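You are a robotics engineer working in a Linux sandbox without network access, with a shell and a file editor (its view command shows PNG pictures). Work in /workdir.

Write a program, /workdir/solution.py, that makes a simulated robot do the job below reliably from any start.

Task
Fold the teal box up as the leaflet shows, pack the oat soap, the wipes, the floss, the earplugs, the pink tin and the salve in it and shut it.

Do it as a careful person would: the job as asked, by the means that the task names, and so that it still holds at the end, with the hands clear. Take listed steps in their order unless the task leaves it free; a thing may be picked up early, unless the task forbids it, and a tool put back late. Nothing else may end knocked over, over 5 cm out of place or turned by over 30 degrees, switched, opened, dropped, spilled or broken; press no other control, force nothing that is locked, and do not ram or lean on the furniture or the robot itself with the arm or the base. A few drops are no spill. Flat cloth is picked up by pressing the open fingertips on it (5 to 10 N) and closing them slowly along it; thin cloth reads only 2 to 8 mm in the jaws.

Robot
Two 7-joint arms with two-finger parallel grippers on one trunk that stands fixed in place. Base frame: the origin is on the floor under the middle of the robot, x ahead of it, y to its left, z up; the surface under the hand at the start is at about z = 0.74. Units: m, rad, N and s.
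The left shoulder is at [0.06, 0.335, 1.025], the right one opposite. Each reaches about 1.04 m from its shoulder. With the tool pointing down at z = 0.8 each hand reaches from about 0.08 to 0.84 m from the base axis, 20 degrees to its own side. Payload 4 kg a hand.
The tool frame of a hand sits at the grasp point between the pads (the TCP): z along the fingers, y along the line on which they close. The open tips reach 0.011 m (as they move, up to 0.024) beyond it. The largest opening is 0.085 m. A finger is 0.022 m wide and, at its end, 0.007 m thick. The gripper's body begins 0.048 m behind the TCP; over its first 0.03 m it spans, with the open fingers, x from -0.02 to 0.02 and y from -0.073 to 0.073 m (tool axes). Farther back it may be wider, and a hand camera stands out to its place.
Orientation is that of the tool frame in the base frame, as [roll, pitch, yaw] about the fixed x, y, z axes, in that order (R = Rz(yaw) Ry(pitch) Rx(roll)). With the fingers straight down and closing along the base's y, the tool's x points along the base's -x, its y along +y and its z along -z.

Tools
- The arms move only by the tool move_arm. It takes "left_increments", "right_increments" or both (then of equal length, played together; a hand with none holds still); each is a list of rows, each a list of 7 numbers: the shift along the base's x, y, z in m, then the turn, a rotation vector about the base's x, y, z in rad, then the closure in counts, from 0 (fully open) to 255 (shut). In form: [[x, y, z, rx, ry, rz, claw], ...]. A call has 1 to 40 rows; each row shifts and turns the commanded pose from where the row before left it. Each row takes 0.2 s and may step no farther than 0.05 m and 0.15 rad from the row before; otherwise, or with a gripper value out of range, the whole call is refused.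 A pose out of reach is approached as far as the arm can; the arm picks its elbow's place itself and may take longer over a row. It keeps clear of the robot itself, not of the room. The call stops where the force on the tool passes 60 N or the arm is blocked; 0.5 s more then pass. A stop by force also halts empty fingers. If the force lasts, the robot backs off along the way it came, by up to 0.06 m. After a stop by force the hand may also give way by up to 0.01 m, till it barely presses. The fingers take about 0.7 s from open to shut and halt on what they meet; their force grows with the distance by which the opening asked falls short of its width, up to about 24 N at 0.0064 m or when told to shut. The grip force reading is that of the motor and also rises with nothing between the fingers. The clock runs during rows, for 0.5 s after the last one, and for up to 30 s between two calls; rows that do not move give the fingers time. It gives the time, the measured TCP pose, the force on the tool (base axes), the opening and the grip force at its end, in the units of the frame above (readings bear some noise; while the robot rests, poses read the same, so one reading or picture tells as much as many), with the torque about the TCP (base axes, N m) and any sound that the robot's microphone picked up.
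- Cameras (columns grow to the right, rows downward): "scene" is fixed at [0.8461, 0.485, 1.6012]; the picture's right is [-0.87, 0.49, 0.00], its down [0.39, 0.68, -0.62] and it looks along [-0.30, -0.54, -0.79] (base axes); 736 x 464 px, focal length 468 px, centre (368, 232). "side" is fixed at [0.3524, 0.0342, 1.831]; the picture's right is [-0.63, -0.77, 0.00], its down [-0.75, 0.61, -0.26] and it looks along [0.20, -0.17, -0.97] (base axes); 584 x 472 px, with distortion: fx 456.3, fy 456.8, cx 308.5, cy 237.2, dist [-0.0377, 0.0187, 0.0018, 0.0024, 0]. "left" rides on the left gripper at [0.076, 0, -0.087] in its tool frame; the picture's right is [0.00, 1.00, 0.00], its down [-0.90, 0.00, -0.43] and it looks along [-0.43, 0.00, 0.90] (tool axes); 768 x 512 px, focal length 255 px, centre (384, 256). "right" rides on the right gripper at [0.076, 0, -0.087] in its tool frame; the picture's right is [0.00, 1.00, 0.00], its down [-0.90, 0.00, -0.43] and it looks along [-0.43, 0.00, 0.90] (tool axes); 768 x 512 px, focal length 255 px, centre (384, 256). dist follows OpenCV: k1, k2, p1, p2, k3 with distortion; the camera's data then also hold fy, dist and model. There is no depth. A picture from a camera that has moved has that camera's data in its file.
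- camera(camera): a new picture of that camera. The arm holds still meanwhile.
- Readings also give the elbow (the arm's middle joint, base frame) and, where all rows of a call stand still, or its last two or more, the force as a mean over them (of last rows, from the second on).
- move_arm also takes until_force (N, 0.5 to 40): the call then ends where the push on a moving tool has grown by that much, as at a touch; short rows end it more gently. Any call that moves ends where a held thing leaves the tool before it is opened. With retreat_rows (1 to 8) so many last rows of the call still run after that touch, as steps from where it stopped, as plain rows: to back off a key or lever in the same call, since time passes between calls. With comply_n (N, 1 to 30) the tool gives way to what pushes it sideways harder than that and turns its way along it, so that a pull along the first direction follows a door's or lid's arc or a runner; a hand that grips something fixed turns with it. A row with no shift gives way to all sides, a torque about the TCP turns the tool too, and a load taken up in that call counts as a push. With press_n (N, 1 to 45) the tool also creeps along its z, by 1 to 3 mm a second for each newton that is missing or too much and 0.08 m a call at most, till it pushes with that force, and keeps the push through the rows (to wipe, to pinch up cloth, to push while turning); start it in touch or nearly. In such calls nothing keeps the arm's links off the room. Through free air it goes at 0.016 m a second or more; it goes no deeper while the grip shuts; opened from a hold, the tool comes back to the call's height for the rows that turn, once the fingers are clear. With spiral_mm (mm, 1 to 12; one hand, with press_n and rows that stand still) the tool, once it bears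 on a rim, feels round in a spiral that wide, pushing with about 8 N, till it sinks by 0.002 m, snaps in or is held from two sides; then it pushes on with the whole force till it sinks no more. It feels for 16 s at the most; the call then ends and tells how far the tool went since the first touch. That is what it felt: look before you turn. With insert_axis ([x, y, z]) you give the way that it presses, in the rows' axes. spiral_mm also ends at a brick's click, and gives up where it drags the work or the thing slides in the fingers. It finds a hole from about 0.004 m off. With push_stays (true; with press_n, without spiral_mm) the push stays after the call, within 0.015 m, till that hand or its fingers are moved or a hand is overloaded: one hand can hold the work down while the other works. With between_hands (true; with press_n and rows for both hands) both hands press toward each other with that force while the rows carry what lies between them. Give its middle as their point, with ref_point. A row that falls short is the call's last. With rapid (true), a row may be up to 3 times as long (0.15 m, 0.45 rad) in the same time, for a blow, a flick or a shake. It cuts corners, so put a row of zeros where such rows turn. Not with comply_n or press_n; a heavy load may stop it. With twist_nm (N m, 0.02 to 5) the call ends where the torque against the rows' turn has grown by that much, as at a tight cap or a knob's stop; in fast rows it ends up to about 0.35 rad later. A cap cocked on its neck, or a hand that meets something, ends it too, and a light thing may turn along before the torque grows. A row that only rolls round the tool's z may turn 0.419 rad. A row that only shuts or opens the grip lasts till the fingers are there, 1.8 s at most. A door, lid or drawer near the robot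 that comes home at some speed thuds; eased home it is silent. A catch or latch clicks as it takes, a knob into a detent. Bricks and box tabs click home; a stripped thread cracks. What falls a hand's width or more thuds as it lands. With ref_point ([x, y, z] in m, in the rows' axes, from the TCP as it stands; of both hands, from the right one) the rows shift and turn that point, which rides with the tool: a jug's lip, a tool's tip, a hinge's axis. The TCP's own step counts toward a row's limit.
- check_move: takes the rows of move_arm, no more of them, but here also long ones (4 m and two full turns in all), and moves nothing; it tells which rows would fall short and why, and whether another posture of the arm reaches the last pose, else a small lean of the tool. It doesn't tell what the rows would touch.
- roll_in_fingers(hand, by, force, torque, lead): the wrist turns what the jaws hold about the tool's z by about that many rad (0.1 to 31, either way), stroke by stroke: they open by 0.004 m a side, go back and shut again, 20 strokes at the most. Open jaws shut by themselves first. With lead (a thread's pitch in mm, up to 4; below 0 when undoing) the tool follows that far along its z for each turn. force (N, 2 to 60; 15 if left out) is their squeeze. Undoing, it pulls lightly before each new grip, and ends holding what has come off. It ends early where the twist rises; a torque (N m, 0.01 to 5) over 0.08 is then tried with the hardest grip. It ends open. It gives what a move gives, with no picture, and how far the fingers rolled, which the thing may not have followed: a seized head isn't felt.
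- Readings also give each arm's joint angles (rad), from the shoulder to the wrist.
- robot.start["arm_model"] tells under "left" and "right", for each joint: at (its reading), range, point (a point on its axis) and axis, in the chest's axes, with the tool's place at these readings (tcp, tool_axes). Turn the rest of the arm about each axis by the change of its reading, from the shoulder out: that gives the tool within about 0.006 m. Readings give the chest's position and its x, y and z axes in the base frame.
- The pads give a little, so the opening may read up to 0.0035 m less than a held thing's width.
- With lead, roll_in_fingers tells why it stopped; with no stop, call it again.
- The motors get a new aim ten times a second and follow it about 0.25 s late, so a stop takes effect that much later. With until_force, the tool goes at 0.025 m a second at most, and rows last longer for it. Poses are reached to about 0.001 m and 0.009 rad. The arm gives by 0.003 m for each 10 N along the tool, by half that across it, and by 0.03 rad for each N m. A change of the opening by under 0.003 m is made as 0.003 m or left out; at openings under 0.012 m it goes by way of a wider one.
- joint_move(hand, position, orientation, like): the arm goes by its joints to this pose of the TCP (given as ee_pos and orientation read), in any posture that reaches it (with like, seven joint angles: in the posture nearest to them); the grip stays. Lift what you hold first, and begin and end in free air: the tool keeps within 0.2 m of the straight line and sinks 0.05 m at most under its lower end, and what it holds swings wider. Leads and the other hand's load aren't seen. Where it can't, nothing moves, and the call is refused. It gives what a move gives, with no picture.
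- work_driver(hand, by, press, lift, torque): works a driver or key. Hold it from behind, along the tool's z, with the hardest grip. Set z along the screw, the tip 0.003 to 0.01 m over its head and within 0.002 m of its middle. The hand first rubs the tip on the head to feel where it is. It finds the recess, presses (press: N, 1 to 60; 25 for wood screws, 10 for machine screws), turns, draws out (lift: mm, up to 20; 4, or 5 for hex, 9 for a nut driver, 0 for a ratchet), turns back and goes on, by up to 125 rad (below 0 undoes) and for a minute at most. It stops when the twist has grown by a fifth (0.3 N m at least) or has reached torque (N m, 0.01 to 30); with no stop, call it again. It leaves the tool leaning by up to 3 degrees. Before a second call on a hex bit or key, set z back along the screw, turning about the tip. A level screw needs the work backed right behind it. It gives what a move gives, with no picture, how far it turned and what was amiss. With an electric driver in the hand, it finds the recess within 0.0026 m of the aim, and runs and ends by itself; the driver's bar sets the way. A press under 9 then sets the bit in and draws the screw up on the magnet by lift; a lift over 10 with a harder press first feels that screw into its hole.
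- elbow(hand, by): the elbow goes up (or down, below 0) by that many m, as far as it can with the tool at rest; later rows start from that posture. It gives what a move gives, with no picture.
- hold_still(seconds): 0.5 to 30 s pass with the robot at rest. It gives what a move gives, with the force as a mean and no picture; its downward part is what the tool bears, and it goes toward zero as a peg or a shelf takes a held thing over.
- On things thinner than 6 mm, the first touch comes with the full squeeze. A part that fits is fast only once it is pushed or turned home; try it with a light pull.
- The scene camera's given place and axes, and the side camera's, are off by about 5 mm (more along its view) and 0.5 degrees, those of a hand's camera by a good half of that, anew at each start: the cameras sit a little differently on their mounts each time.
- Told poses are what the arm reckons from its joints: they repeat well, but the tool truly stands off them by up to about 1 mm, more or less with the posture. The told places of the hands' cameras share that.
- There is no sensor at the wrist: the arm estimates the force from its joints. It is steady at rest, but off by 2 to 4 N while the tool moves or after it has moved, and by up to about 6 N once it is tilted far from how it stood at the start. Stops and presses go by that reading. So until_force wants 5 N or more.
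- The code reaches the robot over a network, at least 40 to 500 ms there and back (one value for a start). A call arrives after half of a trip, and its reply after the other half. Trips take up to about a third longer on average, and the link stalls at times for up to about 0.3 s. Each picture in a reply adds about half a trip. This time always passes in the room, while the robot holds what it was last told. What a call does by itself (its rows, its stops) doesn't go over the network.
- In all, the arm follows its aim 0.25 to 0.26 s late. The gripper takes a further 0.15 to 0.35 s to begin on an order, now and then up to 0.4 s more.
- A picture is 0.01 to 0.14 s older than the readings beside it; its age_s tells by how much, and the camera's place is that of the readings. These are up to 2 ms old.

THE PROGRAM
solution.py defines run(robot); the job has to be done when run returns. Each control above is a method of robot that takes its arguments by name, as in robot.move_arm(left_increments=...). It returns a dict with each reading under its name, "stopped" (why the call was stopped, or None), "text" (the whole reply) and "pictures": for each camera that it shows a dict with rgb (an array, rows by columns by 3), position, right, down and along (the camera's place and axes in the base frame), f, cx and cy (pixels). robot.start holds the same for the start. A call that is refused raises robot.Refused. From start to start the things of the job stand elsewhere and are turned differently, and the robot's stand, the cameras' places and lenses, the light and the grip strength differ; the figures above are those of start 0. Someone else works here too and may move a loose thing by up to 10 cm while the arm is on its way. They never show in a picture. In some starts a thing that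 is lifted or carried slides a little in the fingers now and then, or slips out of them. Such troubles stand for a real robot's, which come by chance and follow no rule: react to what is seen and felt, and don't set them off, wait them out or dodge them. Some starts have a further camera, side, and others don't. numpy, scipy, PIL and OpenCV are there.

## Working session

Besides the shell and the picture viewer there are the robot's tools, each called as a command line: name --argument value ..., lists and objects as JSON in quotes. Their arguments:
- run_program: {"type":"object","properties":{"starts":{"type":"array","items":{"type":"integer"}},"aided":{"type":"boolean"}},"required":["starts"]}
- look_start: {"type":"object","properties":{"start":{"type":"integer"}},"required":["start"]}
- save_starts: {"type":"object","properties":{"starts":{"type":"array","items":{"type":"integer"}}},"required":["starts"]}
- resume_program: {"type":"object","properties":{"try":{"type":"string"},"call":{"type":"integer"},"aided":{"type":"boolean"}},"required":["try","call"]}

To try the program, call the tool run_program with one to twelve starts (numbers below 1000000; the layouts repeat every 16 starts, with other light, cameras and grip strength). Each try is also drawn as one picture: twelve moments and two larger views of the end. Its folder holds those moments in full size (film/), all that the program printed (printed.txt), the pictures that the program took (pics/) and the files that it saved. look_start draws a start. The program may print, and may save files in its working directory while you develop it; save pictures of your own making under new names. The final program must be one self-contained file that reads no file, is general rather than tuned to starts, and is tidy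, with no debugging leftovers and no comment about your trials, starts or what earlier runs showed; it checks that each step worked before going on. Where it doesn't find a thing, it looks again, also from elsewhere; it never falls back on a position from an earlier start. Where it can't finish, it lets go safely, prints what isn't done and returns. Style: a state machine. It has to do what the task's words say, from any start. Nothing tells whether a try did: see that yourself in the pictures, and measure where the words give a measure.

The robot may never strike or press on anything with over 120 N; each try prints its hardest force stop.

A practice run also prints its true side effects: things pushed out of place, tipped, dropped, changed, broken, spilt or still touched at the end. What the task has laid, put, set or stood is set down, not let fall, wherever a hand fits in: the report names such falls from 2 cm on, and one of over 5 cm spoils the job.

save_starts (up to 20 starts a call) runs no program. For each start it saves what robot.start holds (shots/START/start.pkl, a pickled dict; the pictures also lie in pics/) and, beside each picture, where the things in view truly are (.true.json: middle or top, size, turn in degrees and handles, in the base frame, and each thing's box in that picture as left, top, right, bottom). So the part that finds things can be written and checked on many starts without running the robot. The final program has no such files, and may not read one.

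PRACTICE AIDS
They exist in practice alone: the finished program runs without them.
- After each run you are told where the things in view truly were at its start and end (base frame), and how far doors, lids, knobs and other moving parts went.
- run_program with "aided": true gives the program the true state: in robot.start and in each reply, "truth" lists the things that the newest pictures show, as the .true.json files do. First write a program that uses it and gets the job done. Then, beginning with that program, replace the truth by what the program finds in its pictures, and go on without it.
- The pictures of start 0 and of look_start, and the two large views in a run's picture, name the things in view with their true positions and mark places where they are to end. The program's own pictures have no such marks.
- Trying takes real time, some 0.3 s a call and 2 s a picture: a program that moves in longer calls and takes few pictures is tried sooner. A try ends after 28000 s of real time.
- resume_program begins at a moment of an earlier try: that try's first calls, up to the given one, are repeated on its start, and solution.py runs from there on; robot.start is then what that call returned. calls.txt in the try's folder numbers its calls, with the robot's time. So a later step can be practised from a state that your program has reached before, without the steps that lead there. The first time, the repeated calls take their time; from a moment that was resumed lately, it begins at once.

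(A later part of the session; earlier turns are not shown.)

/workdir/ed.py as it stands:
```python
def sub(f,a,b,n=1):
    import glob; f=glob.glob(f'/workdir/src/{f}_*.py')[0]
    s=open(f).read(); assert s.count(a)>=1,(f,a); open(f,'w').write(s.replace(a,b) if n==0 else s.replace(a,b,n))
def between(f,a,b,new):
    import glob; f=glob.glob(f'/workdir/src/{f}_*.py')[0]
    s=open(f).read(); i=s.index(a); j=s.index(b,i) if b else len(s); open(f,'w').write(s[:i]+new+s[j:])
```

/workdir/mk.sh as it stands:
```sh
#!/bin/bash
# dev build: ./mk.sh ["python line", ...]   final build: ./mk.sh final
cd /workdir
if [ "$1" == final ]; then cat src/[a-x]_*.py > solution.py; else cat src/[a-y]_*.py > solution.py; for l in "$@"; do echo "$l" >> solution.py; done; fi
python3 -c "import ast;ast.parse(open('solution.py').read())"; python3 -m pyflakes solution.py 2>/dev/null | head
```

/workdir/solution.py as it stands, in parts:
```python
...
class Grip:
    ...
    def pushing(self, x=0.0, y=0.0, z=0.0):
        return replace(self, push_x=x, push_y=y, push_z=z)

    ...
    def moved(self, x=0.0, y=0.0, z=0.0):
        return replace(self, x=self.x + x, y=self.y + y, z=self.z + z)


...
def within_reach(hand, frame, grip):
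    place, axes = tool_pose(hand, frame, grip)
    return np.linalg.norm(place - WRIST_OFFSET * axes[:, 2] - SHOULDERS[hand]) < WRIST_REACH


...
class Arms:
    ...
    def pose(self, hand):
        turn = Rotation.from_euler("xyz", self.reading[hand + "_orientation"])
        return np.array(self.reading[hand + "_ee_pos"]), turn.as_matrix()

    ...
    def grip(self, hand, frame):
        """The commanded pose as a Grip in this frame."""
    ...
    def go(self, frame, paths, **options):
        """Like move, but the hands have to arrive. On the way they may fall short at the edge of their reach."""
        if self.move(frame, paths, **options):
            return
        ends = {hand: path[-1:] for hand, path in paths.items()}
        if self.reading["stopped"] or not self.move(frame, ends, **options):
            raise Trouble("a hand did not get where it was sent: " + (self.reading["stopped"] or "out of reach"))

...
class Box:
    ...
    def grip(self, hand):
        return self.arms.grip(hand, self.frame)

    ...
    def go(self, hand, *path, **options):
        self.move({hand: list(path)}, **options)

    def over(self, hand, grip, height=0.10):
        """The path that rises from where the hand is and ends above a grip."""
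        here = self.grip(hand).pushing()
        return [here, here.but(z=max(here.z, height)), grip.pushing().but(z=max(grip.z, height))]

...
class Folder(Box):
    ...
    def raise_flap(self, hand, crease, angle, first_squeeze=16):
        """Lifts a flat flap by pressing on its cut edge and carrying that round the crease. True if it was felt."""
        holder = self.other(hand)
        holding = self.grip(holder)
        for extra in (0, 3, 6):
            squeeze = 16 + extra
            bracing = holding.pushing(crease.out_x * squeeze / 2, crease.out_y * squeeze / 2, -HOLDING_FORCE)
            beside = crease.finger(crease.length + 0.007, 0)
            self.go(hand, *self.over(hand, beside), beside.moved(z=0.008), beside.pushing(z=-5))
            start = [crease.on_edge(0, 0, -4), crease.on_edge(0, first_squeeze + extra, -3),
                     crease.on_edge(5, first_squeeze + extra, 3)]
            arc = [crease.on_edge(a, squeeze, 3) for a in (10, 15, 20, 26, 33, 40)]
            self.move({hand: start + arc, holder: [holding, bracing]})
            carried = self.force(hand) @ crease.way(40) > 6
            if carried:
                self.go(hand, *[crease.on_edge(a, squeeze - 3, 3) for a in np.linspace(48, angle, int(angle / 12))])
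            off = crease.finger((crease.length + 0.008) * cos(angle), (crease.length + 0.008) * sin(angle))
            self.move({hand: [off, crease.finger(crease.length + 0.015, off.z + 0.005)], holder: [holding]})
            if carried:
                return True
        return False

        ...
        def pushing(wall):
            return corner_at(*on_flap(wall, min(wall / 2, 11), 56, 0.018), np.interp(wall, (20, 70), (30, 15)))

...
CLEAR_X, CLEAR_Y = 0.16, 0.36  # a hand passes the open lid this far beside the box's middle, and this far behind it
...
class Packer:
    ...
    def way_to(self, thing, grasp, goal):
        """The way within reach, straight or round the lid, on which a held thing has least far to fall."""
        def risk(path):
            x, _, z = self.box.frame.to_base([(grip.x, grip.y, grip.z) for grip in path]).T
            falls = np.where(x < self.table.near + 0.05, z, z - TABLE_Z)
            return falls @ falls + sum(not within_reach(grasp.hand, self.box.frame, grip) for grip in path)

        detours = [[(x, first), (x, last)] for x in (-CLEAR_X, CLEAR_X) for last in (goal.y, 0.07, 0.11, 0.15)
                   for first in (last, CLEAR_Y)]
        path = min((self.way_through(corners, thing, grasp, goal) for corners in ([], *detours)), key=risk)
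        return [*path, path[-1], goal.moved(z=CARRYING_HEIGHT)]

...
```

```bash
cd /workdir && python3 - <<'E'
from ed import *
sub('f','''            self.go(hand, *self.over(hand, beside), beside.moved(z=0.008), beside.pushing(z=-5))
''','''            landing = [beside.moved(z=height) for height in (0.012, 0.006, 0.003, 0.001)]
            self.go(hand, *self.over(hand, beside), *landing, beside.pushing(z=-5))
''')
between('g','''        def risk(path):''','''        path = min(''','''        def risk(path):
            return sum(grip.z ** 2 + (not within_reach(grasp.hand, self.box.frame, grip)) for grip in path)

        lanes = [x for x in (-CLEAR_X, CLEAR_X) if self.box.pose[0] - x > self.table.near + 0.05]
        detours = [[(x, first), (x, last)] for x in lanes for last in (goal.y, 0.07, 0.11, 0.15)
                   for first in (last, CLEAR_Y)]
''')
E
awk 'length>120' src/[a-h]*.py; ./mk.sh final; wc -l solution.py; sed -n '/^class Packer/,/def grasps/p' solution.py; sed -n '/def way_through/,/def park(/p' solution.py
```

```text
1689 solution.py
class Packer:
    """Finds the things, moves them out of the way and packs them."""

    def __init__(self, box, table, sightings):
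        self.box, self.arms, self.table, self.sightings = box, box.arms, table, sightings
        self.packed, self.dropped, self.held = set(), set(), None
        self.covered, self.sought_under_lid = set(), set()
        self.regrips_left = dict.fromkeys(THINGS, 2)

    def local(self, place):
        return self.box.frame.from_base(place)

    def by_box(self, place, margin):
        """Whether a place is within a margin of the box and its open lid, once they stand off the table."""
        x, y, _ = self.local(place)
        return self.box.begun and abs(x) < SIDE_X + margin and FRONT_Y - margin < y < FLAP_Y + margin

    def in_box(self, thing):
        x, y, _ = self.local(self.sightings[thing].place)
        return abs(x) < SIDE_X and FRONT_Y < y < BACK_Y

    def find_box(self, hand):
        """Finds the box anew, and with it the packed things. Gives the hand's view."""
        before, view = self.box.frame, self.box.locate_walls(hand)
        for thing in self.packed:
            last, now = self.sightings[thing], self.box.frame
            self.sightings[thing] = replace(last, place=now.to_base(before.from_base(last.place)),
                                            yaw=last.yaw + now.yaw - before.yaw)
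        return view

    def obstacle_heights(self, points, but):
        """How high the leaflet, the box and the other things stand under these points."""
        heights = np.clip(2 * (points[:, 0] - self.table.depth_at(points[:, 1])), 0, None)
        for thing, sighting in self.sightings.items():
            if thing is not but:
                outside = np.abs(turned(points - sighting.place, -sighting.yaw)) - np.divide(sighting.size[:2], 2)
                heights = np.maximum(heights, (outside < 0.002).all(axis=1) * sighting.top)
        return np.maximum(heights, self.box.heights(points))

    def under_lid(self, thing):
        seen = self.sightings[thing]
        return self.by_box(seen.place, 0.03) and self.local(seen.place)[1] > 0.1 and seen.foot < CARD

    def floors(self, place):
        """The heights at which a thing may lie at a place.

        By the box it may lean on a wall, or lie on another thing, on the lid or under the lid.
        """
        if not self.by_box(place, 0.02):
            return [0.0]
        floor = open_box_floor(self.local(place)[1])
        return [floor, floor + 0.01, floor + 0.02, *([0.0] if floor > 0.01 else [])]

    def may_lie(self, thing):
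        """A test for the places where this thing may be: on the table or in the box, but not where another one is."""
        others = cKDTree([seen.place for other, seen in self.sightings.items() if other is not thing])
        return lambda points: self.table.holds(points) * (others.query(points)[0] > 0.016)

    def sight(self, views, thing, span, sizes, floors):
        """A sighting of a thing near its last place, or None. One that was dropped may show its plain underside."""
        query = (views, thing, self.sightings[thing].place, span, self.may_lie(thing), sizes, floors)
        seen = sight_thing(*query)
        if seen or thing not in self.dropped:
            return seen
        for view in views:
            view.mark_strange(self.table.points[self.table.bare])
        seen = sight_thing(*query)
        return seen if seen and seen.score > 1.05 and self.table.holds(seen.place, speck=3) else None

    def look_from_two_sides(self, thing, hand, height, span):
        last = self.sightings[thing].place
        x, y, _ = self.local(last)
        if self.by_box(last, 0.15):
            height = max(height, LOOKING_HEIGHT)
        views = []
        for aside in np.multiply((0.35, -0.35), height * self.box.side_of(hand)):
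            stations = [Grip(x + 0.05 + height * sin(lean), y + aside, height, lean_x=lean, gap=MAX_GAP)
                        for lean in (0, 15, 30)]
            station = next((grip for grip in stations if within_reach(hand, self.box.frame, grip)), stations[-1])
            self.box.go(hand, *([] if views else self.box.over(hand, station, LOOKING_HEIGHT)), station)
            views.append(self.arms.view(hand))
        return self.sight(views, thing, span, thing.stances, self.floors)

    def look_for(self, thing):
        """Looks where the thing was last, then farther round, then all over the table. Gives the hand that saw it."""
        for height, span in ((0.13, 0.11), (0.25, 0.25), (0.13, 0.05)):
            hand = "left" if self.sightings[thing].place[1] > 0 else "right"
            self.box.step_aside(self.box.other(hand))
            seen = self.look_from_two_sides(thing, hand, height, span)
            if seen:
                self.sightings[thing] = seen
                return hand
            if height > LOOKING_HEIGHT:
                self.sightings.update(find_things(self.arms, overview(self.arms, SURVEY), [thing], self.may_lie(thing)))
        raise Missing(f"cannot see the {thing.name}")

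    def still_there(self, thing, view):
        """A new sighting of a thing that lies about where it was thought to, or None."""
        last = self.sightings[thing]
        seen = self.sight([view], thing, 0.01, [last.size], lambda _: [last.foot])
        return seen if seen and np.linalg.norm(seen.place - last.place) < 0.015 else None

    def grasps(self, thing, hand):
    def way_through(self, corners, thing, grasp, goal):
        """A way for a held thing, no higher than it and the hand need to clear what is below."""
        start, goal = grasp.grip.but(z=grasp.rise, gap=grasp.width), goal.but(z=grasp.rise, gap=grasp.width)
        corners = np.array([(start.x, start.y), *corners, (goal.x, goal.y)])
        run = np.cumsum([0, *np.linalg.norm(np.diff(corners, axis=0), axis=1)])
        count = int(max(run[-1] / STRIDE, abs(goal.spin - start.spin) / 6)) + 2
        values = np.linspace(astuple(start), astuple(goal), count)
        values[:, :2] = np.transpose([np.interp(np.linspace(0, run[-1], count), run, axis) for axis in corners.T])
        path, lifts = [Grip(*row) for row in values], []
        for grip in path:
            underside = self.box.frame.to_base(grid((grip.x, grip.y), 0.035, 0.007, 0).reshape(-1, 3))
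            lifts.append(self.depths(np.vstack([self.hull(grasp.hand, grip), underside]), thing).max() + 0.012)
        lifts = np.maximum(maximum_filter1d(lifts, 3), CARRYING_HEIGHT)
        slope = STRIDE * np.abs(np.subtract.outer(range(count), range(count)))
        return [grip.moved(z=lift) for grip, lift in zip(path, np.max(lifts - slope, axis=1))]

    def way_to(self, thing, grasp, goal):
        """The way within reach, straight or round the lid, on which a held thing has least far to fall."""
        def risk(path):
            return sum(grip.z ** 2 + (not within_reach(grasp.hand, self.box.frame, grip)) for grip in path)

        lanes = [x for x in (-CLEAR_X, CLEAR_X) if self.box.pose[0] - x > self.table.near + 0.05]
        detours = [[(x, first), (x, last)] for x in lanes for last in (goal.y, 0.07, 0.11, 0.15)
                   for first in (last, CLEAR_Y)]
        path = min((self.way_through(corners, thing, grasp, goal) for corners in ([], *detours)), key=risk)
        return [*path, path[-1], goal.moved(z=CARRYING_HEIGHT)]

    def carry(self, thing, grasp, path):
        """Carries the held thing. Wherever that ends, it is to be looked for under the hand."""
        try:
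            self.box.go(grasp.hand, *[grip.but(gap=0) for grip in path], step=1.5 * STRIDE, carrying=True)
        finally:
            last, tool = self.sightings[thing], self.arms.pose(grasp.hand)[0]
            foot = TABLE_Z + self.floors(tool)[0]
            self.sightings[thing] = replace(last, place=np.array([*tool[:2], foot + last.size[2] / 2]))
        if self.arms.opening(grasp.hand) < grasp.width - 0.01:
            raise Trouble(f"the {thing.name} slipped out of the jaws")

    def set_down(self, thing, grasp, goal):
        """Carries the held thing to a grip, lowers it till it is there or touches, and lets go of it."""
        hand = grasp.hand
        self.carry(thing, grasp, self.way_to(thing, grasp, goal))
        if not self.arms.move(self.box.frame, {hand: [goal.but(gap=0)]}, carrying=True, until_force=12):
            goal = self.box.grip(hand)
        if self.arms.opening(hand) < grasp.width - 0.01:
            raise Trouble(f"the {thing.name} slipped out of the jaws")
        opened = goal.but(gap=self.arms.opening(hand) + 0.008)
        self.box.go(hand, opened)
        self.held = None
        self.box.go(hand, opened.but(z=0.075))

    def put_back(self):
        """Sets a thing that is still in a hand down where it was taken."""
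        if not self.held:
            return
        (thing, grasp, frame), self.held = self.held, None
        if self.arms.opening(grasp.hand) < grasp.width - 0.01:
            self.dropped.add(thing)
            return
        x, y, _ = self.local(frame.to_base([grasp.grip.x, grasp.grip.y, 0]))
        self.set_down(thing, replace(grasp, grip=self.box.grip(grasp.hand)), grasp.grip.but(x=x, y=y))

    def park(self, thing, grasp, is_free):
```

```bash
cd /workdir && cp -r src src_062; cat fin.py
```

```text
# montage per run: last look into the box before shutting + last film moment
import sys,glob,cv2,numpy as np,os
rows=[]
for d in sorted(sum([glob.glob(f'runs/{a}_*') for a in sys.argv[1:]],[])):
    p=sorted(glob.glob(d+'/pics/*.png'),key=lambda f:int(os.path.basename(f).split('_')[0]))
    a=cv2.resize(cv2.imread(p[-3])[30:250,274:494],(260,260),interpolation=cv2.INTER_CUBIC)
    f=cv2.imread(d+'/film.png'); b=cv2.resize(f[400:600,1000:1240],(312,260),interpolation=cv2.INTER_CUBIC)
    im=np.hstack([a,b]); cv2.putText(im,d[5:],(3,14),0,.5,(0,0,255),2); rows.append(im)
while len(rows)%2: rows.append(rows[0]*0)
cv2.imwrite('v/a.png',np.vstack([np.hstack(rows[i:i+2]) for i in range(0,len(rows),2)]))
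```

run_program --starts '[200,201,202,203,204,205,206,207,208,209,210,211]'

```text
start 200: the program ran to its end; ended at 743 s after 353 calls; force stops 0; side effects: none; picture: runs/062_start200/film.png
truly, at the start (base frame, m): teal box middle [0.479, 0.194, 0.741], turned 149.0 degrees; oat soap middle [0.559, 0.444, 0.75], turned -121.0 degrees; teal box inside top [0.478, 0.193, 0.743], turned 149.0 degrees; wipes middle [0.735, 0.228, 0.749], turned -37.0 degrees; floss middle [0.647, 0.532, 0.748], turned 64.0 degrees; earplugs middle [0.594, -0.223, 0.75], turned 131.0 degrees; pink tin middle [0.45, -0.316, 0.749], turned -134.0 degrees; salve middle [0.482, -0.146, 0.749], turned 68.0 degrees; teal box left lid wing middle [0.464, -0.036, 0.741], turned to 0.0 degrees (shut 90.0, open 0.0); teal box lid middle [0.374, 0.022, 0.741], turned to -0.0 degrees (shut 90.0, open 0.0); teal box left back ear middle [0.527, 0.046, 0.741], turned to 0.0 degrees (shut 90.0, open 0.0); teal box lid flap middle [0.326, -0.057, 0.741], turned to 0.0 degrees (shut 90.0, open 0.0); teal box front wall middle [0.533, 0.283, 0.741], turned to -0.0 degrees (shut 90.0, open 0.0); teal box right front ear middle [0.431, 0.343, 0.741], turned to -0.0 degrees (shut 90.0, open 0.0); teal box wall top middle [0.548, 0.308, 0.741], turned to -0.0 degrees (shut 90.0, open 0.0); teal box right side middle [0.378, 0.256, 0.741], turned to 0.0 degrees (shut 90.0, open 0.0)
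truly, at the end (base frame, m): teal box middle [0.516, 0.087, 0.741], turned -180.0 degrees; oat soap middle [0.471, 0.113, 0.753], turned 179.0 degrees; teal box inside top [0.516, 0.085, 0.743], turned -180.0 degrees; wipes middle [0.518, 0.052, 0.752], turned 0.0 degrees; earplugs middle [0.528, 0.106, 0.753], turned -179.0 degrees; pink tin middle [0.569, 0.052, 0.752], turned -134.0 degrees; salve middle [0.575, 0.108, 0.752], turned 68.0 degrees; teal box wall top middle [0.516, 0.161, 0.794], turned to 91.9 degrees (shut 90.0, open 0.0); teal box front wall middle [0.516, 0.164, 0.768], turned to 89.5 degrees (shut 90.0, open 0.0); teal box right front ear middle [0.454, 0.16, 0.767], turned to 89.6 degrees (shut 90.0, open 0.0); teal box inner wall middle [0.516, 0.157, 0.768], turned to 87.4 degrees (shut 90.0, open 0.0); teal box lid flap middle [0.516, 0.152, 0.769], turned to 86.2 degrees (shut 90.0, open 0.0); teal box left front ear middle [0.578, 0.161, 0.767], turned to 89.6 degrees (shut 90.0, open 0.0); teal box back wall middle [0.516, 0.009, 0.768], turned to 87.7 degrees (shut 90.0, open 0.0); teal box right back ear middle [0.455, 0.014, 0.767], turned to 89.5 degrees (shut 90.0, open 0.0); teal box lid middle [0.516, 0.08, 0.793], turned to 93.5 degrees (shut 90.0, open 0.0)
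truly, parts that move: teal box left lid wing turns from 90 (shut) to 0 (open) degrees: 0 at the start, 0 to 172 on the way, 89.5 at the end; teal box lid turns from 90 (shut) to 0 (open) degrees: -0 at the start, -0.2 to 93.5 on the way, 93.5 at the end; teal box left back ear turns from 90 (shut) to 0 (open) degrees: 0 at the start, -28.5 to 172 on the way, 89.5 at the end; teal box lid flap turns from 90 (shut) to 0 (open) degrees: 0 at the start, 0 to 103.4 on the way, 86.2 at the end; teal box front wall turns from 90 (shut) to 0 (open) degrees: -0 at the start, -0 to 90.7 on the way, 89.5 at the end; teal box right front ear turns from 90 (shut) to 0 (open) degrees: -0 at the start, -33.9 to 170.1 on the way, 89.6 at the end; teal box wall top turns from 90 (shut) to 0 (open) degrees: -0 at the start, -0.2 to 94.3 on the way, 91.9 at the end; teal box right side turns from 90 (shut) to 0 (open) degrees: 0 at the start, 0 to 149.7 on the way, 91.2 at the end
The box is folded, packed and shut.

start 201: the program ran to its end; ended at 696 s after 352 calls; force stops 0; side effects: none; picture: runs/062_start201/film.png
truly, at the start (base frame, m): teal box middle [0.572, 0.12, 0.741], turned 168.0 degrees; oat soap middle [0.447, 0.343, 0.75], turned 69.0 degrees; teal box inside top [0.571, 0.119, 0.743], turned 168.0 degrees; wipes middle [0.558, 0.38, 0.749], turned 175.0 degrees; floss middle [0.748, 0.289, 0.748], turned -9.0 degrees; earplugs middle [0.571, -0.299, 0.75], turned -171.0 degrees; pink tin middle [0.731, -0.069, 0.749], turned 136.0 degrees; salve middle [0.641, -0.203, 0.749], turned 77.0 degrees; teal box inner wall middle [0.606, 0.279, 0.741], turned to -0.0 degrees (shut 90.0, open 0.0); teal box right front ear middle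 [0.478, 0.246, 0.741], turned to -0.0 degrees (shut 90.0, open 0.0); teal box wall top middle [0.6, 0.251, 0.741], turned to -0.0 degrees (shut 90.0, open 0.0); teal box front wall middle [0.594, 0.221, 0.741], turned to -0.0 degrees (shut 90.0, open 0.0); teal box lid flap middle [0.509, -0.168, 0.741], turned to 0.0 degrees (shut 90.0, open 0.0); teal box right lid wing middle [0.423, -0.057, 0.741], turned to 0.0 degrees (shut 90.0, open 0.0); teal box lid middle [0.529, -0.076, 0.741], turned to 0.0 degrees (shut 90.0, open 0.0); teal box right side middle [0.456, 0.145, 0.741], turned to 0.0 degrees (shut 90.0, open 0.0)
truly, at the end (base frame, m): teal box middle [0.542, 0.095, 0.741], turned 179.0 degrees; oat soap middle [0.499, 0.119, 0.753], turned -3.0 degrees; teal box inside top [0.542, 0.093, 0.743], turned 179.0 degrees; wipes middle [0.543, 0.062, 0.752], turned 179.0 degrees; floss middle [0.49, 0.065, 0.751], turned -1.0 degrees; earplugs middle [0.552, 0.115, 0.753], turned 179.0 degrees; pink tin middle [0.595, 0.059, 0.752], turned 136.0 degrees; salve middle [0.6, 0.116, 0.752], turned 79.0 degrees; teal box wall top middle [0.544, 0.168, 0.794], turned to 91.3 degrees (shut 90.0, open 0.0); teal box front wall middle [0.544, 0.172, 0.768], turned to 89.5 degrees (shut 90.0, open 0.0); teal box right front ear middle [0.482, 0.17, 0.768], turned to 89.6 degrees (shut 90.0, open 0.0); teal box inner wall middle [0.544, 0.164, 0.768], turned to 88.0 degrees (shut 90.0, open 0.0); teal box lid flap middle [0.544, 0.16, 0.77], turned to 86.3 degrees (shut 90.0, open 0.0); teal box left front ear middle [0.606, 0.167, 0.768], turned to 89.6 degrees (shut 90.0, open 0.0); teal box back wall middle [0.54, 0.017, 0.768], turned to 87.7 degrees (shut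 90.0, open 0.0); teal box right back ear middle [0.478, 0.023, 0.768], turned to 89.5 degrees (shut 90.0, open 0.0)
truly, parts that move: teal box inner wall turns from 90 (shut) to 0 (open) degrees: -0 at the start, -0 to 139.4 on the way, 88 at the end; teal box right front ear turns from 90 (shut) to 0 (open) degrees: -0 at the start, -32.9 to 169.1 on the way, 89.6 at the end; teal box wall top turns from 90 (shut) to 0 (open) degrees: -0 at the start, -0.2 to 93.7 on the way, 91.3 at the end; teal box front wall turns from 90 (shut) to 0 (open) degrees: -0 at the start, -0 to 90.6 on the way, 89.5 at the end; teal box lid flap turns from 90 (shut) to 0 (open) degrees: 0 at the start, 0 to 102.6 on the way, 86.3 at the end; teal box right lid wing turns from 90 (shut) to 0 (open) degrees: 0 at the start, 0 to 172 on the way, 89.3 at the end; teal box lid turns from 90 (shut) to 0 (open) degrees: 0 at the start, -0.1 to 93.4 on the way, 93.4 at the end; teal box right side turns from 90 (shut) to 0 (open) degrees: 0 at the start, 0 to 149.5 on the way, 90.5 at the end
Failed to pack the things: cannot see the wipes in the same place as before
The box is folded, packed and shut.

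start 202: the program ran to its end; ended at 768 s after 339 calls; force stops 0; side effects: none; picture: runs/062_start202/film.png
truly, at the start (base frame, m): teal box middle [0.582, 0.05, 0.741], turned -171.0 degrees; oat soap middle [0.499, 0.412, 0.75], turned 177.0 degrees; teal box inside top [0.582, 0.048, 0.743], turned -171.0 degrees; wipes middle [0.428, 0.265, 0.749], turned -118.0 degrees; floss middle [0.622, 0.295, 0.748], turned -176.0 degrees; earplugs middle [0.566, -0.316, 0.75], turned 106.0 degrees; pink tin middle [0.751, -0.264, 0.749], turned -148.0 degrees; salve middle [0.455, -0.344, 0.749], turned 165.0 degrees; teal box right lid wing middle [0.509, -0.169, 0.741], turned to 0.0 degrees (shut 90.0, open 0.0); teal box lid flap middle [0.629, -0.241, 0.741], turned to 0.0 degrees (shut 90.0, open 0.0); teal box lid middle [0.614, -0.149, 0.741], turned to 0.0 degrees (shut 90.0, open 0.0); teal box wall top middle [0.56, 0.181, 0.741], turned to -0.0 degrees (shut 90.0, open 0.0); teal box inner wall middle [0.555, 0.21, 0.741], turned to -0.0 degrees (shut 90.0, open 0.0); teal box front wall middle [0.565, 0.152, 0.741], turned to -0.0 degrees (shut 90.0, open 0.0); teal box right front ear middle [0.449, 0.132, 0.741], turned to -0.0 degrees (shut 90.0, open 0.0); teal box right back ear middle [0.482, -0.07, 0.741], turned to 0.0 degrees (shut 90.0, open 0.0)
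truly, at the end (base frame, m): teal box middle [0.473, 0.079, 0.741], turned -179.0 degrees; oat soap middle [0.428, 0.102, 0.753], turned 180.0 degrees; teal box inside top [0.473, 0.077, 0.743], turned -179.0 degrees; wipes middle [0.473, 0.047, 0.752], turned -179.0 degrees; floss middle [0.421, 0.049, 0.751], turned -178.0 degrees; earplugs middle [0.486, 0.1, 0.753], turned -179.0 degrees; pink tin middle [0.528, 0.043, 0.752], turned -151.0 degrees; salve middle [0.529, 0.1, 0.752], turned 165.0 degrees; teal box wall top middle [0.471, 0.153, 0.794], turned to 90.7 degrees (shut 90.0, open 0.0); teal box front wall middle [0.471, 0.156, 0.768], turned to 89.5 degrees (shut 90.0, open 0.0); teal box right front ear middle [0.409, 0.151, 0.768], turned to 89.6 degrees (shut 90.0, open 0.0); teal box inner wall middle [0.471, 0.149, 0.768], turned to 88.5 degrees (shut 90.0, open 0.0); teal box lid flap middle [0.471, 0.144, 0.77], turned to 86.5 degrees (shut 90.0, open 0.0); teal box left front ear middle [0.533, 0.154, 0.767], turned to 89.6 degrees (shut 90.0, open 0.0); teal box back wall middle [0.474, 0.001, 0.768], turned to 87.7 degrees (shut 90.0, open 0.0); teal box lid middle [0.473, 0.072, 0.793], turned to 93.2 degrees (shut 90.0, open 0.0)
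truly, parts that move: teal box right lid wing turns from 90 (shut) to 0 (open) degrees: 0 at the start, 0 to 172 on the way, 90 at the end; teal box lid flap turns from 90 (shut) to 0 (open) degrees: 0 at the start, 0 to 104.5 on the way, 86.5 at the end; teal box lid turns from 90 (shut) to 0 (open) degrees: 0 at the start, -0.1 to 93.2 on the way, 93.2 at the end; teal box wall top turns from 90 (shut) to 0 (open) degrees: -0 at the start, -0.1 to 93.2 on the way, 90.7 at the end; teal box inner wall turns from 90 (shut) to 0 (open) degrees: -0 at the start, -0 to 139.7 on the way, 88.5 at the end; teal box front wall turns from 90 (shut) to 0 (open) degrees: -0 at the start, -0.1 to 90.7 on the way, 89.5 at the end; teal box right front ear turns from 90 (shut) to 0 (open) degrees: -0 at the start, -32.2 to 171.8 on the way, 89.6 at the end; teal box right back ear turns from 90 (shut) to 0 (open) degrees: 0 at the start, -32.2 to 172 on the way, 89.5 at the end
Failed to move the things that are in the way: cannot see the wipes in the same place as before
The box is folded, packed and shut.

start 203: the program ran to its end; ended at 553 s after 273 calls; force stops 0; side effects: none; picture: runs/062_start203/film.png
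truly, at the start (base frame, m): teal box middle [0.553, 0.138, 0.741], turned 169.0 degrees; oat soap middle [0.578, 0.385, 0.75], turned -61.0 degrees; teal box inside top [0.553, 0.137, 0.743], turned 169.0 degrees; wipes middle [0.684, 0.425, 0.749], turned 105.0 degrees; floss middle [0.486, 0.482, 0.748], turned 98.0 degrees; earplugs middle [0.718, -0.149, 0.75], turned -82.0 degrees; pink tin middle [0.72, -0.291, 0.749], turned 131.0 degrees; salve middle [0.712, -0.382, 0.749], turned -178.0 degrees; teal box lid middle [0.514, -0.059, 0.741], turned to 0.0 degrees (shut 90.0, open 0.0); teal box lid flap middle [0.496, -0.151, 0.741], turned to 0.0 degrees (shut 90.0, open 0.0); teal box left lid wing middle [0.619, -0.083, 0.741], turned to 0.0 degrees (shut 90.0, open 0.0); teal box right lid wing middle [0.409, -0.041, 0.741], turned to 0.0 degrees (shut 90.0, open 0.0); teal box back wall middle [0.533, 0.037, 0.741], turned to -0.0 degrees (shut 90.0, open 0.0); teal box left back ear middle [0.649, 0.015, 0.741], turned to 0.0 degrees (shut 90.0, open 0.0); teal box right front ear middle [0.457, 0.262, 0.741], turned to -0.0 degrees (shut 90.0, open 0.0); teal box front wall middle [0.573, 0.24, 0.741], turned to -0.0 degrees (shut 90.0, open 0.0)
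truly, at the end (base frame, m): teal box middle [0.527, 0.096, 0.741], turned 178.0 degrees; oat soap middle [0.582, 0.408, 0.75], turned -62.0 degrees; teal box inside top [0.527, 0.094, 0.743], turned 178.0 degrees; wipes middle [0.684, 0.425, 0.749], turned 105.0 degrees; floss middle [0.486, 0.482, 0.748], turned 98.0 degrees; earplugs middle [0.625, -0.285, 0.75], turned -81.0 degrees; pink tin middle [0.72, -0.291, 0.749], turned 131.0 degrees; salve middle [0.712, -0.382, 0.749], turned -178.0 degrees; teal box lid flap middle [0.516, -0.181, 0.802], turned to 51.5 degrees (shut 90.0, open 0.0); teal box wall top middle [0.53, 0.17, 0.794], turned to 91.9 degrees (shut 90.0, open 0.0); teal box left front ear middle [0.593, 0.167, 0.768], turned to 89.6 degrees (shut 90.0, open 0.0); teal box left lid wing middle [0.607, -0.104, 0.785], turned to 88.5 degrees (shut 90.0, open 0.0); teal box front wall middle [0.531, 0.173, 0.768], turned to 89.5 degrees (shut 90.0, open 0.0); teal box inner wall middle [0.53, 0.166, 0.768], turned to 87.3 degrees (shut 90.0, open 0.0); teal box right front ear middle [0.468, 0.172, 0.768], turned to 89.6 degrees (shut 90.0, open 0.0); teal box left side middle [0.619, 0.092, 0.768], turned to 89.4 degrees (shut 90.0, open 0.0)
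truly, parts that move: teal box lid turns from 90 (shut) to 0 (open) degrees: 0 at the start, -0.2 to 8.4 on the way, 8.4 at the end; teal box lid flap turns from 90 (shut) to 0 (open) degrees: 0 at the start, -0.1 to 104.1 on the way, 51.5 at the end; teal box left lid wing turns from 90 (shut) to 0 (open) degrees: 0 at the start, 0 to 172 on the way, 88.5 at the end; teal box right lid wing turns from 90 (shut) to 0 (open) degrees: 0 at the start, 0 to 172 on the way, 88.3 at the end; teal box back wall turns from 90 (shut) to 0 (open) degrees: -0 at the start, -0.1 to 5.6 on the way, 5.6 at the end; teal box left back ear turns from 90 (shut) to 0 (open) degrees: 0 at the start, -27.2 to 172 on the way, 83.7 at the end; teal box right front ear turns from 90 (shut) to 0 (open) degrees: -0 at the start, -31.7 to 167.7 on the way, 89.6 at the end; teal box front wall turns from 90 (shut) to 0 (open) degrees: -0 at the start, -0.1 to 90.7 on the way, 89.5 at the end
Failed to raise the back wall: the back wall does not stay up
Failed to raise the back wall: the back wall does not stay up
Failed to raise the back wall: the back wall does not stay up
Failed to raise the back wall: the back wall does not stay up
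Gave up trying to raise the back wall. Not done: raise the back wall; pack the oat soap; pack the wipes; pack the floss; pack the earplugs; pack the pink tin; pack the salve; shut the lid.

start 204: the program ran to its end; ended at 744 s after 377 calls; force stops 0; side effects: none; picture: runs/062_start204/film.png
truly, at the start (base frame, m): teal box middle [0.643, -0.008, 0.741], turned 173.0 degrees; oat soap middle [0.465, 0.29, 0.75], turned 62.0 degrees; teal box inside top [0.643, -0.01, 0.743], turned 173.0 degrees; wipes middle [0.645, 0.392, 0.749], turned -54.0 degrees; floss middle [0.507, 0.183, 0.748], turned 122.0 degrees; earplugs middle [0.546, -0.378, 0.75], turned 7.0 degrees; pink tin middle [0.828, -0.143, 0.749], turned 23.0 degrees; salve middle [0.651, -0.381, 0.749], turned -78.0 degrees; teal box right lid wing middle [0.511, -0.198, 0.741], turned to 0.0 degrees (shut 90.0, open 0.0); teal box right back ear middle [0.513, -0.095, 0.741], turned to 0.0 degrees (shut 90.0, open 0.0); teal box lid middle [0.618, -0.208, 0.741], turned to 0.0 degrees (shut 90.0, open 0.0); teal box right front ear middle [0.539, 0.108, 0.741], turned to -0.0 degrees (shut 90.0, open 0.0); teal box inner wall middle [0.664, 0.153, 0.741], turned to -0.0 degrees (shut 90.0, open 0.0); teal box lid flap middle [0.606, -0.301, 0.741], turned to 0.0 degrees (shut 90.0, open 0.0); teal box back wall middle [0.63, -0.111, 0.741], turned to -0.0 degrees (shut 90.0, open 0.0); teal box wall top middle [0.66, 0.124, 0.741], turned to -0.0 degrees (shut 90.0, open 0.0)
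truly, at the end (base frame, m): teal box middle [0.525, 0.084, 0.741], turned -180.0 degrees; oat soap middle [0.482, 0.108, 0.753], turned -1.0 degrees; teal box inside top [0.525, 0.083, 0.743], turned -180.0 degrees; wipes middle [0.526, 0.05, 0.752], turned 0.0 degrees; floss middle [0.474, 0.054, 0.751], turned -180.0 degrees; earplugs middle [0.538, 0.104, 0.753], turned 0.0 degrees; pink tin middle [0.581, 0.048, 0.752], turned 27.0 degrees; salve middle [0.584, 0.105, 0.752], turned -77.0 degrees; teal box wall top middle [0.525, 0.158, 0.794], turned to 91.4 degrees (shut 90.0, open 0.0); teal box front wall middle [0.525, 0.161, 0.768], turned to 89.5 degrees (shut 90.0, open 0.0); teal box right front ear middle [0.464, 0.158, 0.768], turned to 89.6 degrees (shut 90.0, open 0.0); teal box inner wall middle [0.525, 0.154, 0.768], turned to 88.3 degrees (shut 90.0, open 0.0); teal box lid flap middle [0.525, 0.15, 0.77], turned to 85.9 degrees (shut 90.0, open 0.0); teal box left front ear middle [0.587, 0.158, 0.768], turned to 89.6 degrees (shut 90.0, open 0.0); teal box back wall middle [0.525, 0.007, 0.768], turned to 87.7 degrees (shut 90.0, open 0.0); teal box right back ear middle [0.464, 0.011, 0.768], turned to 89.5 degrees (shut 90.0, open 0.0)
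truly, parts that move: teal box right lid wing turns from 90 (shut) to 0 (open) degrees: 0 at the start, 0 to 172 on the way, 89.1 at the end; teal box right back ear turns from 90 (shut) to 0 (open) degrees: 0 at the start, -32.3 to 172 on the way, 89.5 at the end; teal box lid turns from 90 (shut) to 0 (open) degrees: 0 at the start, -0.2 to 93.4 on the way, 93.4 at the end; teal box right front ear turns from 90 (shut) to 0 (open) degrees: -0 at the start, -32.3 to 171.8 on the way, 89.6 at the end; teal box inner wall turns from 90 (shut) to 0 (open) degrees: -0 at the start, -0 to 139.9 on the way, 88.3 at the end; teal box lid flap turns from 90 (shut) to 0 (open) degrees: 0 at the start, 0 to 101.8 on the way, 85.9 at the end; teal box back wall turns from 90 (shut) to 0 (open) degrees: -0 at the start, -0.1 to 90.5 on the way, 87.7 at the end; teal box wall top turns from 90 (shut) to 0 (open) degrees: -0 at the start, -0.1 to 94.3 on the way, 91.4 at the end
Failed to pack the things: a hand did not get where it was sent: stopped in row 19 (right hand): the held thing left the tool; the commanded pose is now the measured one
The box is folded, packed and shut.

start 205: the program ran to its end; ended at 642 s after 336 calls; force stops 0; side effects: none; picture: runs/062_start205/film.png
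truly, at the start (base frame, m): teal box middle [0.581, 0.099, 0.741], turned -177.0 degrees; oat soap middle [0.484, 0.486, 0.75], turned 178.0 degrees; teal box inside top [0.581, 0.098, 0.743], turned -177.0 degrees; wipes middle [0.79, 0.367, 0.749], turned -132.0 degrees; floss middle [0.663, 0.41, 0.748], turned 49.0 degrees; earplugs middle [0.589, -0.312, 0.75], turned 154.0 degrees; pink tin middle [0.458, -0.236, 0.749], turned -106.0 degrees; salve middle [0.703, -0.246, 0.749], turned -96.0 degrees; teal box right lid wing middle [0.486, -0.111, 0.741], turned to 0.0 degrees (shut 90.0, open 0.0); teal box lid flap middle [0.599, -0.195, 0.741], turned to 0.0 degrees (shut 90.0, open 0.0); teal box lid middle [0.593, -0.101, 0.741], turned to 0.0 degrees (shut 90.0, open 0.0); teal box right back ear middle [0.469, -0.01, 0.741], turned to 0.0 degrees (shut 90.0, open 0.0); teal box back wall middle [0.587, -0.004, 0.741], turned to -0.0 degrees (shut 90.0, open 0.0); teal box left lid wing middle [0.7, -0.098, 0.741], turned to 0.0 degrees (shut 90.0, open 0.0); teal box left back ear middle [0.705, 0.004, 0.741], turned to 0.0 degrees (shut 90.0, open 0.0); teal box right side middle [0.463, 0.092, 0.741], turned to 0.0 degrees (shut 90.0, open 0.0)
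truly, at the end (base frame, m): teal box middle [0.52, 0.086, 0.741], turned -179.0 degrees; oat soap middle [0.476, 0.11, 0.753], turned 179.0 degrees; teal box inside top [0.521, 0.085, 0.743], turned -179.0 degrees; floss middle [0.466, 0.056, 0.751], turned 0.0 degrees; earplugs middle [0.531, 0.109, 0.753], turned -179.0 degrees; pink tin middle [0.575, 0.055, 0.752], turned -106.0 degrees; salve middle [0.578, 0.105, 0.752], turned -97.0 degrees; teal box wall top middle [0.52, 0.16, 0.795], turned to 90.3 degrees (shut 90.0, open 0.0); teal box front wall middle [0.52, 0.163, 0.768], turned to 89.5 degrees (shut 90.0, open 0.0); teal box right front ear middle [0.458, 0.159, 0.768], turned to 89.6 degrees (shut 90.0, open 0.0); teal box inner wall middle [0.52, 0.156, 0.768], turned to 88.9 degrees (shut 90.0, open 0.0); teal box lid flap middle [0.52, 0.152, 0.77], turned to 86.3 degrees (shut 90.0, open 0.0); teal box left front ear middle [0.581, 0.161, 0.768], turned to 89.6 degrees (shut 90.0, open 0.0); teal box back wall middle [0.521, 0.009, 0.768], turned to 87.7 degrees (shut 90.0, open 0.0); teal box right back ear middle [0.459, 0.012, 0.768], turned to 89.5 degrees (shut 90.0, open 0.0); teal box lid middle [0.521, 0.079, 0.793], turned to 93.4 degrees (shut 90.0, open 0.0)
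truly, parts that move: teal box right lid wing turns from 90 (shut) to 0 (open) degrees: 0 at the start, 0 to 172 on the way, 88.7 at the end; teal box lid flap turns from 90 (shut) to 0 (open) degrees: 0 at the start, 0 to 103.4 on the way, 86.3 at the end; teal box lid turns from 90 (shut) to 0 (open) degrees: 0 at the start, -0.2 to 93.4 on the way, 93.4 at the end; teal box right back ear turns from 90 (shut) to 0 (open) degrees: 0 at the start, -29.5 to 171.5 on the way, 89.5 at the end; teal box back wall turns from 90 (shut) to 0 (open) degrees: -0 at the start, -0.2 to 90.5 on the way, 87.7 at the end; teal box left lid wing turns from 90 (shut) to 0 (open) degrees: 0 at the start, 0 to 172 on the way, 89.1 at the end; teal box left back ear turns from 90 (shut) to 0 (open) degrees: 0 at the start, -28.8 to 172 on the way, 89.5 at the end; teal box right side turns from 90 (shut) to 0 (open) degrees: 0 at the start, 0 to 148.6 on the way, 90.4 at the end
The box is folded, packed and shut.

start 206: the program ran to its end; ended at 645 s after 339 calls; force stops 0; side effects: none; picture: runs/062_start206/film.png
truly, at the start (base frame, m): teal box middle [0.466, -0.009, 0.741], turned -150.0 degrees; oat soap middle [0.635, 0.355, 0.75], turned -51.0 degrees; teal box inside top [0.467, -0.01, 0.743], turned -150.0 degrees; wipes middle [0.465, 0.308, 0.749], turned 16.0 degrees; floss middle [0.611, 0.17, 0.748], turned 116.0 degrees; earplugs middle [0.476, -0.46, 0.75], turned -105.0 degrees; pink tin middle [0.416, -0.532, 0.749], turned -180.0 degrees; salve middle [0.59, -0.417, 0.749], turned -117.0 degrees; teal box lid flap middle [0.615, -0.263, 0.741], turned to 0.0 degrees (shut 90.0, open 0.0); teal box right lid wing middle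 [0.477, -0.24, 0.741], turned to 0.0 degrees (shut 90.0, open 0.0); teal box lid middle [0.568, -0.183, 0.741], turned to 0.0 degrees (shut 90.0, open 0.0); teal box right back ear middle [0.416, -0.157, 0.741], turned to 0.0 degrees (shut 90.0, open 0.0); teal box front wall middle [0.414, 0.08, 0.741], turned to -0.0 degrees (shut 90.0, open 0.0); teal box wall top middle [0.399, 0.106, 0.741], turned to -0.0 degrees (shut 90.0, open 0.0); teal box inner wall middle [0.385, 0.132, 0.741], turned to -0.0 degrees (shut 90.0, open 0.0); teal box left front ear middle [0.517, 0.139, 0.741], turned to -0.0 degrees (shut 90.0, open 0.0)
truly, at the end (base frame, m): teal box middle [0.514, 0.085, 0.741], turned -178.0 degrees; oat soap middle [0.469, 0.107, 0.753], turned -1.0 degrees; teal box inside top [0.515, 0.083, 0.743], turned -178.0 degrees; wipes middle [0.515, 0.052, 0.752], turned 1.0 degrees; floss middle [0.462, 0.054, 0.751], turned -179.0 degrees; earplugs middle [0.526, 0.106, 0.753], turned -179.0 degrees; pink tin middle [0.57, 0.051, 0.752], turned 180.0 degrees; salve middle [0.571, 0.107, 0.752], turned -116.0 degrees; teal box wall top middle [0.512, 0.159, 0.794], turned to 91.0 degrees (shut 90.0, open 0.0); teal box front wall middle [0.512, 0.162, 0.768], turned to 89.5 degrees (shut 90.0, open 0.0); teal box right front ear middle [0.45, 0.157, 0.768], turned to 89.6 degrees (shut 90.0, open 0.0); teal box inner wall middle [0.513, 0.155, 0.768], turned to 88.3 degrees (shut 90.0, open 0.0); teal box lid flap middle [0.513, 0.15, 0.77], turned to 86.4 degrees (shut 90.0, open 0.0); teal box left front ear middle [0.574, 0.16, 0.768], turned to 89.6 degrees (shut 90.0, open 0.0); teal box back wall middle [0.517, 0.007, 0.768], turned to 87.7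 degrees (shut 90.0, open 0.0); teal box right back ear middle [0.454, 0.01, 0.768], turned to 89.5 degrees (shut 90.0, open 0.0)
truly, parts that move: teal box lid flap turns from 90 (shut) to 0 (open) degrees: 0 at the start, 0 to 102.6 on the way, 86.4 at the end; teal box right lid wing turns from 90 (shut) to 0 (open) degrees: 0 at the start, 0 to 172 on the way, 88.7 at the end; teal box lid turns from 90 (shut) to 0 (open) degrees: 0 at the start, -0.2 to 93.3 on the way, 93.3 at the end; teal box right back ear turns from 90 (shut) to 0 (open) degrees: 0 at the start, -31.6 to 172 on the way, 89.5 at the end; teal box front wall turns from 90 (shut) to 0 (open) degrees: -0 at the start, -0.1 to 90.6 on the way, 89.5 at the end; teal box wall top turns from 90 (shut) to 0 (open) degrees: -0 at the start, -0.2 to 93.5 on the way, 91 at the end; teal box inner wall turns from 90 (shut) to 0 (open) degrees: -0 at the start, -0 to 139.7 on the way, 88.3 at the end; teal box left front ear turns from 90 (shut) to 0 (open) degrees: -0 at the start, -29.2 to 170.3 on the way, 89.6 at the end
Failed to pack the things: cannot see the oat soap in the same place as before
The box is folded, packed and shut.

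start 207: the program ran to its end; ended at 622 s after 331 calls; force stops 0; side effects: none; picture: runs/062_start207/film.png
truly, at the start (base frame, m): teal box middle [0.474, 0.047, 0.741], turned 142.0 degrees; oat soap middle [0.425, 0.371, 0.75], turned -177.0 degrees; teal box inside top [0.473, 0.046, 0.743], turned 142.0 degrees; wipes middle [0.668, 0.333, 0.749], turned -123.0 degrees; floss middle [0.516, 0.462, 0.748], turned -120.0 degrees; earplugs middle [0.477, -0.381, 0.75], turned -57.0 degrees; pink tin middle [0.563, -0.269, 0.749], turned -12.0 degrees; salve middle [0.654, -0.117, 0.749], turned 70.0 degrees; teal box left lid wing middle [0.432, -0.18, 0.741], turned to 0.0 degrees (shut 90.0, open 0.0); teal box left back ear middle [0.504, -0.106, 0.741], turned to 0.0 degrees (shut 90.0, open 0.0); teal box right front ear middle [0.444, 0.201, 0.741], turned to -0.0 degrees (shut 90.0, open 0.0); teal box inner wall middle [0.574, 0.175, 0.741], turned to -0.0 degrees (shut 90.0, open 0.0); teal box wall top middle [0.556, 0.152, 0.741], turned to -0.0 degrees (shut 90.0, open 0.0); teal box front wall middle [0.538, 0.129, 0.741], turned to -0.0 degrees (shut 90.0, open 0.0); teal box left side middle [0.567, -0.026, 0.741], turned to -0.0 degrees (shut 90.0, open 0.0); teal box lid middle [0.35, -0.111, 0.741], turned to -0.0 degrees (shut 90.0, open 0.0)
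truly, at the end (base frame, m): teal box middle [0.517, 0.083, 0.741], turned 178.0 degrees; oat soap middle [0.475, 0.109, 0.753], turned 175.0 degrees; teal box inside top [0.517, 0.081, 0.743], turned 178.0 degrees; wipes middle [0.517, 0.051, 0.752], turned 177.0 degrees; floss middle [0.463, 0.056, 0.751], turned 178.0 degrees; earplugs middle [0.529, 0.103, 0.753], turned -3.0 degrees; pink tin middle [0.572, 0.043, 0.752], turned -10.0 degrees; salve middle [0.575, 0.1, 0.752], turned 76.0 degrees; teal box wall top middle [0.52, 0.156, 0.794], turned to 91.1 degrees (shut 90.0, open 0.0); teal box front wall middle [0.521, 0.159, 0.768], turned to 89.5 degrees (shut 90.0, open 0.0); teal box right front ear middle [0.459, 0.159, 0.767], turned to 89.6 degrees (shut 90.0, open 0.0); teal box inner wall middle [0.52, 0.152, 0.768], turned to 88.1 degrees (shut 90.0, open 0.0); teal box lid flap middle [0.52, 0.148, 0.77], turned to 86.3 degrees (shut 90.0, open 0.0); teal box left front ear middle [0.582, 0.153, 0.767], turned to 89.6 degrees (shut 90.0, open 0.0); teal box back wall middle [0.514, 0.005, 0.768], turned to 87.7 degrees (shut 90.0, open 0.0); teal box right back ear middle [0.452, 0.012, 0.767], turned to 89.5 degrees (shut 90.0, open 0.0)
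truly, parts that move: teal box left lid wing turns from 90 (shut) to 0 (open) degrees: 0 at the start, 0 to 172 on the way, 89.4 at the end; teal box left back ear turns from 90 (shut) to 0 (open) degrees: 0 at the start, -29.5 to 172 on the way, 89.5 at the end; teal box right front ear turns from 90 (shut) to 0 (open) degrees: -0 at the start, -32.6 to 171.6 on the way, 89.6 at the end; teal box inner wall turns from 90 (shut) to 0 (open) degrees: -0 at the start, -0 to 140.1 on the way, 88.1 at the end; teal box wall top turns from 90 (shut) to 0 (open) degrees: -0 at the start, -0.2 to 93.6 on the way, 91.1 at the end; teal box front wall turns from 90 (shut) to 0 (open) degrees: -0 at the start, -0.1 to 90.7 on the way, 89.5 at the end; teal box left side turns from 90 (shut) to 0 (open) degrees: -0 at the start, -0 to 148.6 on the way, 91.2 at the end; teal box lid turns from 90 (shut) to 0 (open) degrees: -0 at the start, -0.1 to 93.4 on the way, 93.4 at the end
The box is folded, packed and shut.

start 208: the program ran to its end; ended at 633 s after 332 calls; force stops 0; side effects: none; picture: runs/062_start208/film.png
truly, at the start (base frame, m): teal box middle [0.527, 0.05, 0.741], turned 168.0 degrees; oat soap middle [0.656, 0.291, 0.75], turned 105.0 degrees; teal box inside top [0.527, 0.048, 0.743], turned 168.0 degrees; wipes middle [0.77, 0.168, 0.749], turned 94.0 degrees; floss middle [0.525, 0.338, 0.748], turned -18.0 degrees; earplugs middle [0.725, -0.45, 0.75], turned -140.0 degrees; pink tin middle [0.694, -0.181, 0.749], turned 90.0 degrees; salve middle [0.453, -0.306, 0.749], turned -8.0 degrees; teal box front wall middle [0.549, 0.151, 0.741], turned to -0.0 degrees (shut 90.0, open 0.0); teal box wall top middle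 [0.555, 0.18, 0.741], turned to -0.0 degrees (shut 90.0, open 0.0); teal box inner wall middle [0.561, 0.209, 0.741], turned to -0.0 degrees (shut 90.0, open 0.0); teal box right front ear middle [0.433, 0.175, 0.741], turned to -0.0 degrees (shut 90.0, open 0.0); teal box lid flap middle [0.465, -0.238, 0.741], turned to 0.0 degrees (shut 90.0, open 0.0); teal box lid middle [0.484, -0.147, 0.741], turned to -0.0 degrees (shut 90.0, open 0.0); teal box left lid wing middle [0.589, -0.173, 0.741], turned to 0.0 degrees (shut 90.0, open 0.0); teal box right side middle [0.411, 0.075, 0.741], turned to 0.0 degrees (shut 90.0, open 0.0)
truly, at the end (base frame, m): teal box middle [0.534, 0.08, 0.741], turned 179.0 degrees; teal box inside top [0.534, 0.078, 0.743], turned 179.0 degrees; earplugs middle [0.546, 0.1, 0.753], turned 179.0 degrees; pink tin middle [0.588, 0.042, 0.752], turned 91.0 degrees; salve middle [0.592, 0.098, 0.752], turned -8.0 degrees; teal box wall top middle [0.535, 0.154, 0.794], turned to 91.1 degrees (shut 90.0, open 0.0); teal box front wall middle [0.535, 0.157, 0.768], turned to 89.5 degrees (shut 90.0, open 0.0); teal box right front ear middle [0.474, 0.155, 0.768], turned to 89.6 degrees (shut 90.0, open 0.0); teal box inner wall middle [0.535, 0.15, 0.768], turned to 88.3 degrees (shut 90.0, open 0.0); teal box lid flap middle [0.535, 0.145, 0.77], turned to 86.1 degrees (shut 90.0, open 0.0); teal box back wall middle [0.532, 0.002, 0.768], turned to 87.7 degrees (shut 90.0, open 0.0); teal box right back ear middle [0.471, 0.008, 0.768], turned to 89.5 degrees (shut 90.0, open 0.0); teal box lid middle [0.534, 0.073, 0.793], turned to 93.4 degrees (shut 90.0, open 0.0); teal box left back ear middle [0.594, 0.005, 0.768], turned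 to 89.5 degrees (shut 90.0, open 0.0); teal box right lid wing middle [0.446, 0.078, 0.773], turned to 88.2 degrees (shut 90.0, open 0.0); teal box right side middle [0.443, 0.082, 0.768], turned to 90.8 degrees (shut 90.0, open 0.0)
truly, parts that move: teal box front wall turns from 90 (shut) to 0 (open) degrees: -0 at the start, -0.1 to 90.6 on the way, 89.5 at the end; teal box wall top turns from 90 (shut) to 0 (open) degrees: -0 at the start, -0.2 to 94 on the way, 91.1 at the end; teal box inner wall turns from 90 (shut) to 0 (open) degrees: -0 at the start, -0 to 140 on the way, 88.3 at the end; teal box right front ear turns from 90 (shut) to 0 (open) degrees: -0 at the start, -31.2 to 169.1 on the way, 89.6 at the end; teal box lid flap turns from 90 (shut) to 0 (open) degrees: 0 at the start, 0 to 100.8 on the way, 86.1 at the end; teal box lid turns from 90 (shut) to 0 (open) degrees: -0 at the start, -0.2 to 93.4 on the way, 93.4 at the end; teal box left lid wing turns from 90 (shut) to 0 (open) degrees: 0 at the start, 0 to 172 on the way, 89.1 at the end; teal box right side turns from 90 (shut) to 0 (open) degrees: 0 at the start, 0 to 149 on the way, 90.8 at the end
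Failed to move the things that are in the way: the floss slipped out of the jaws
The box is folded, packed and shut.

start 209: the program ran to its end; ended at 576 s after 302 calls; force stops 0; side effects: none; picture: runs/062_start209/film.png
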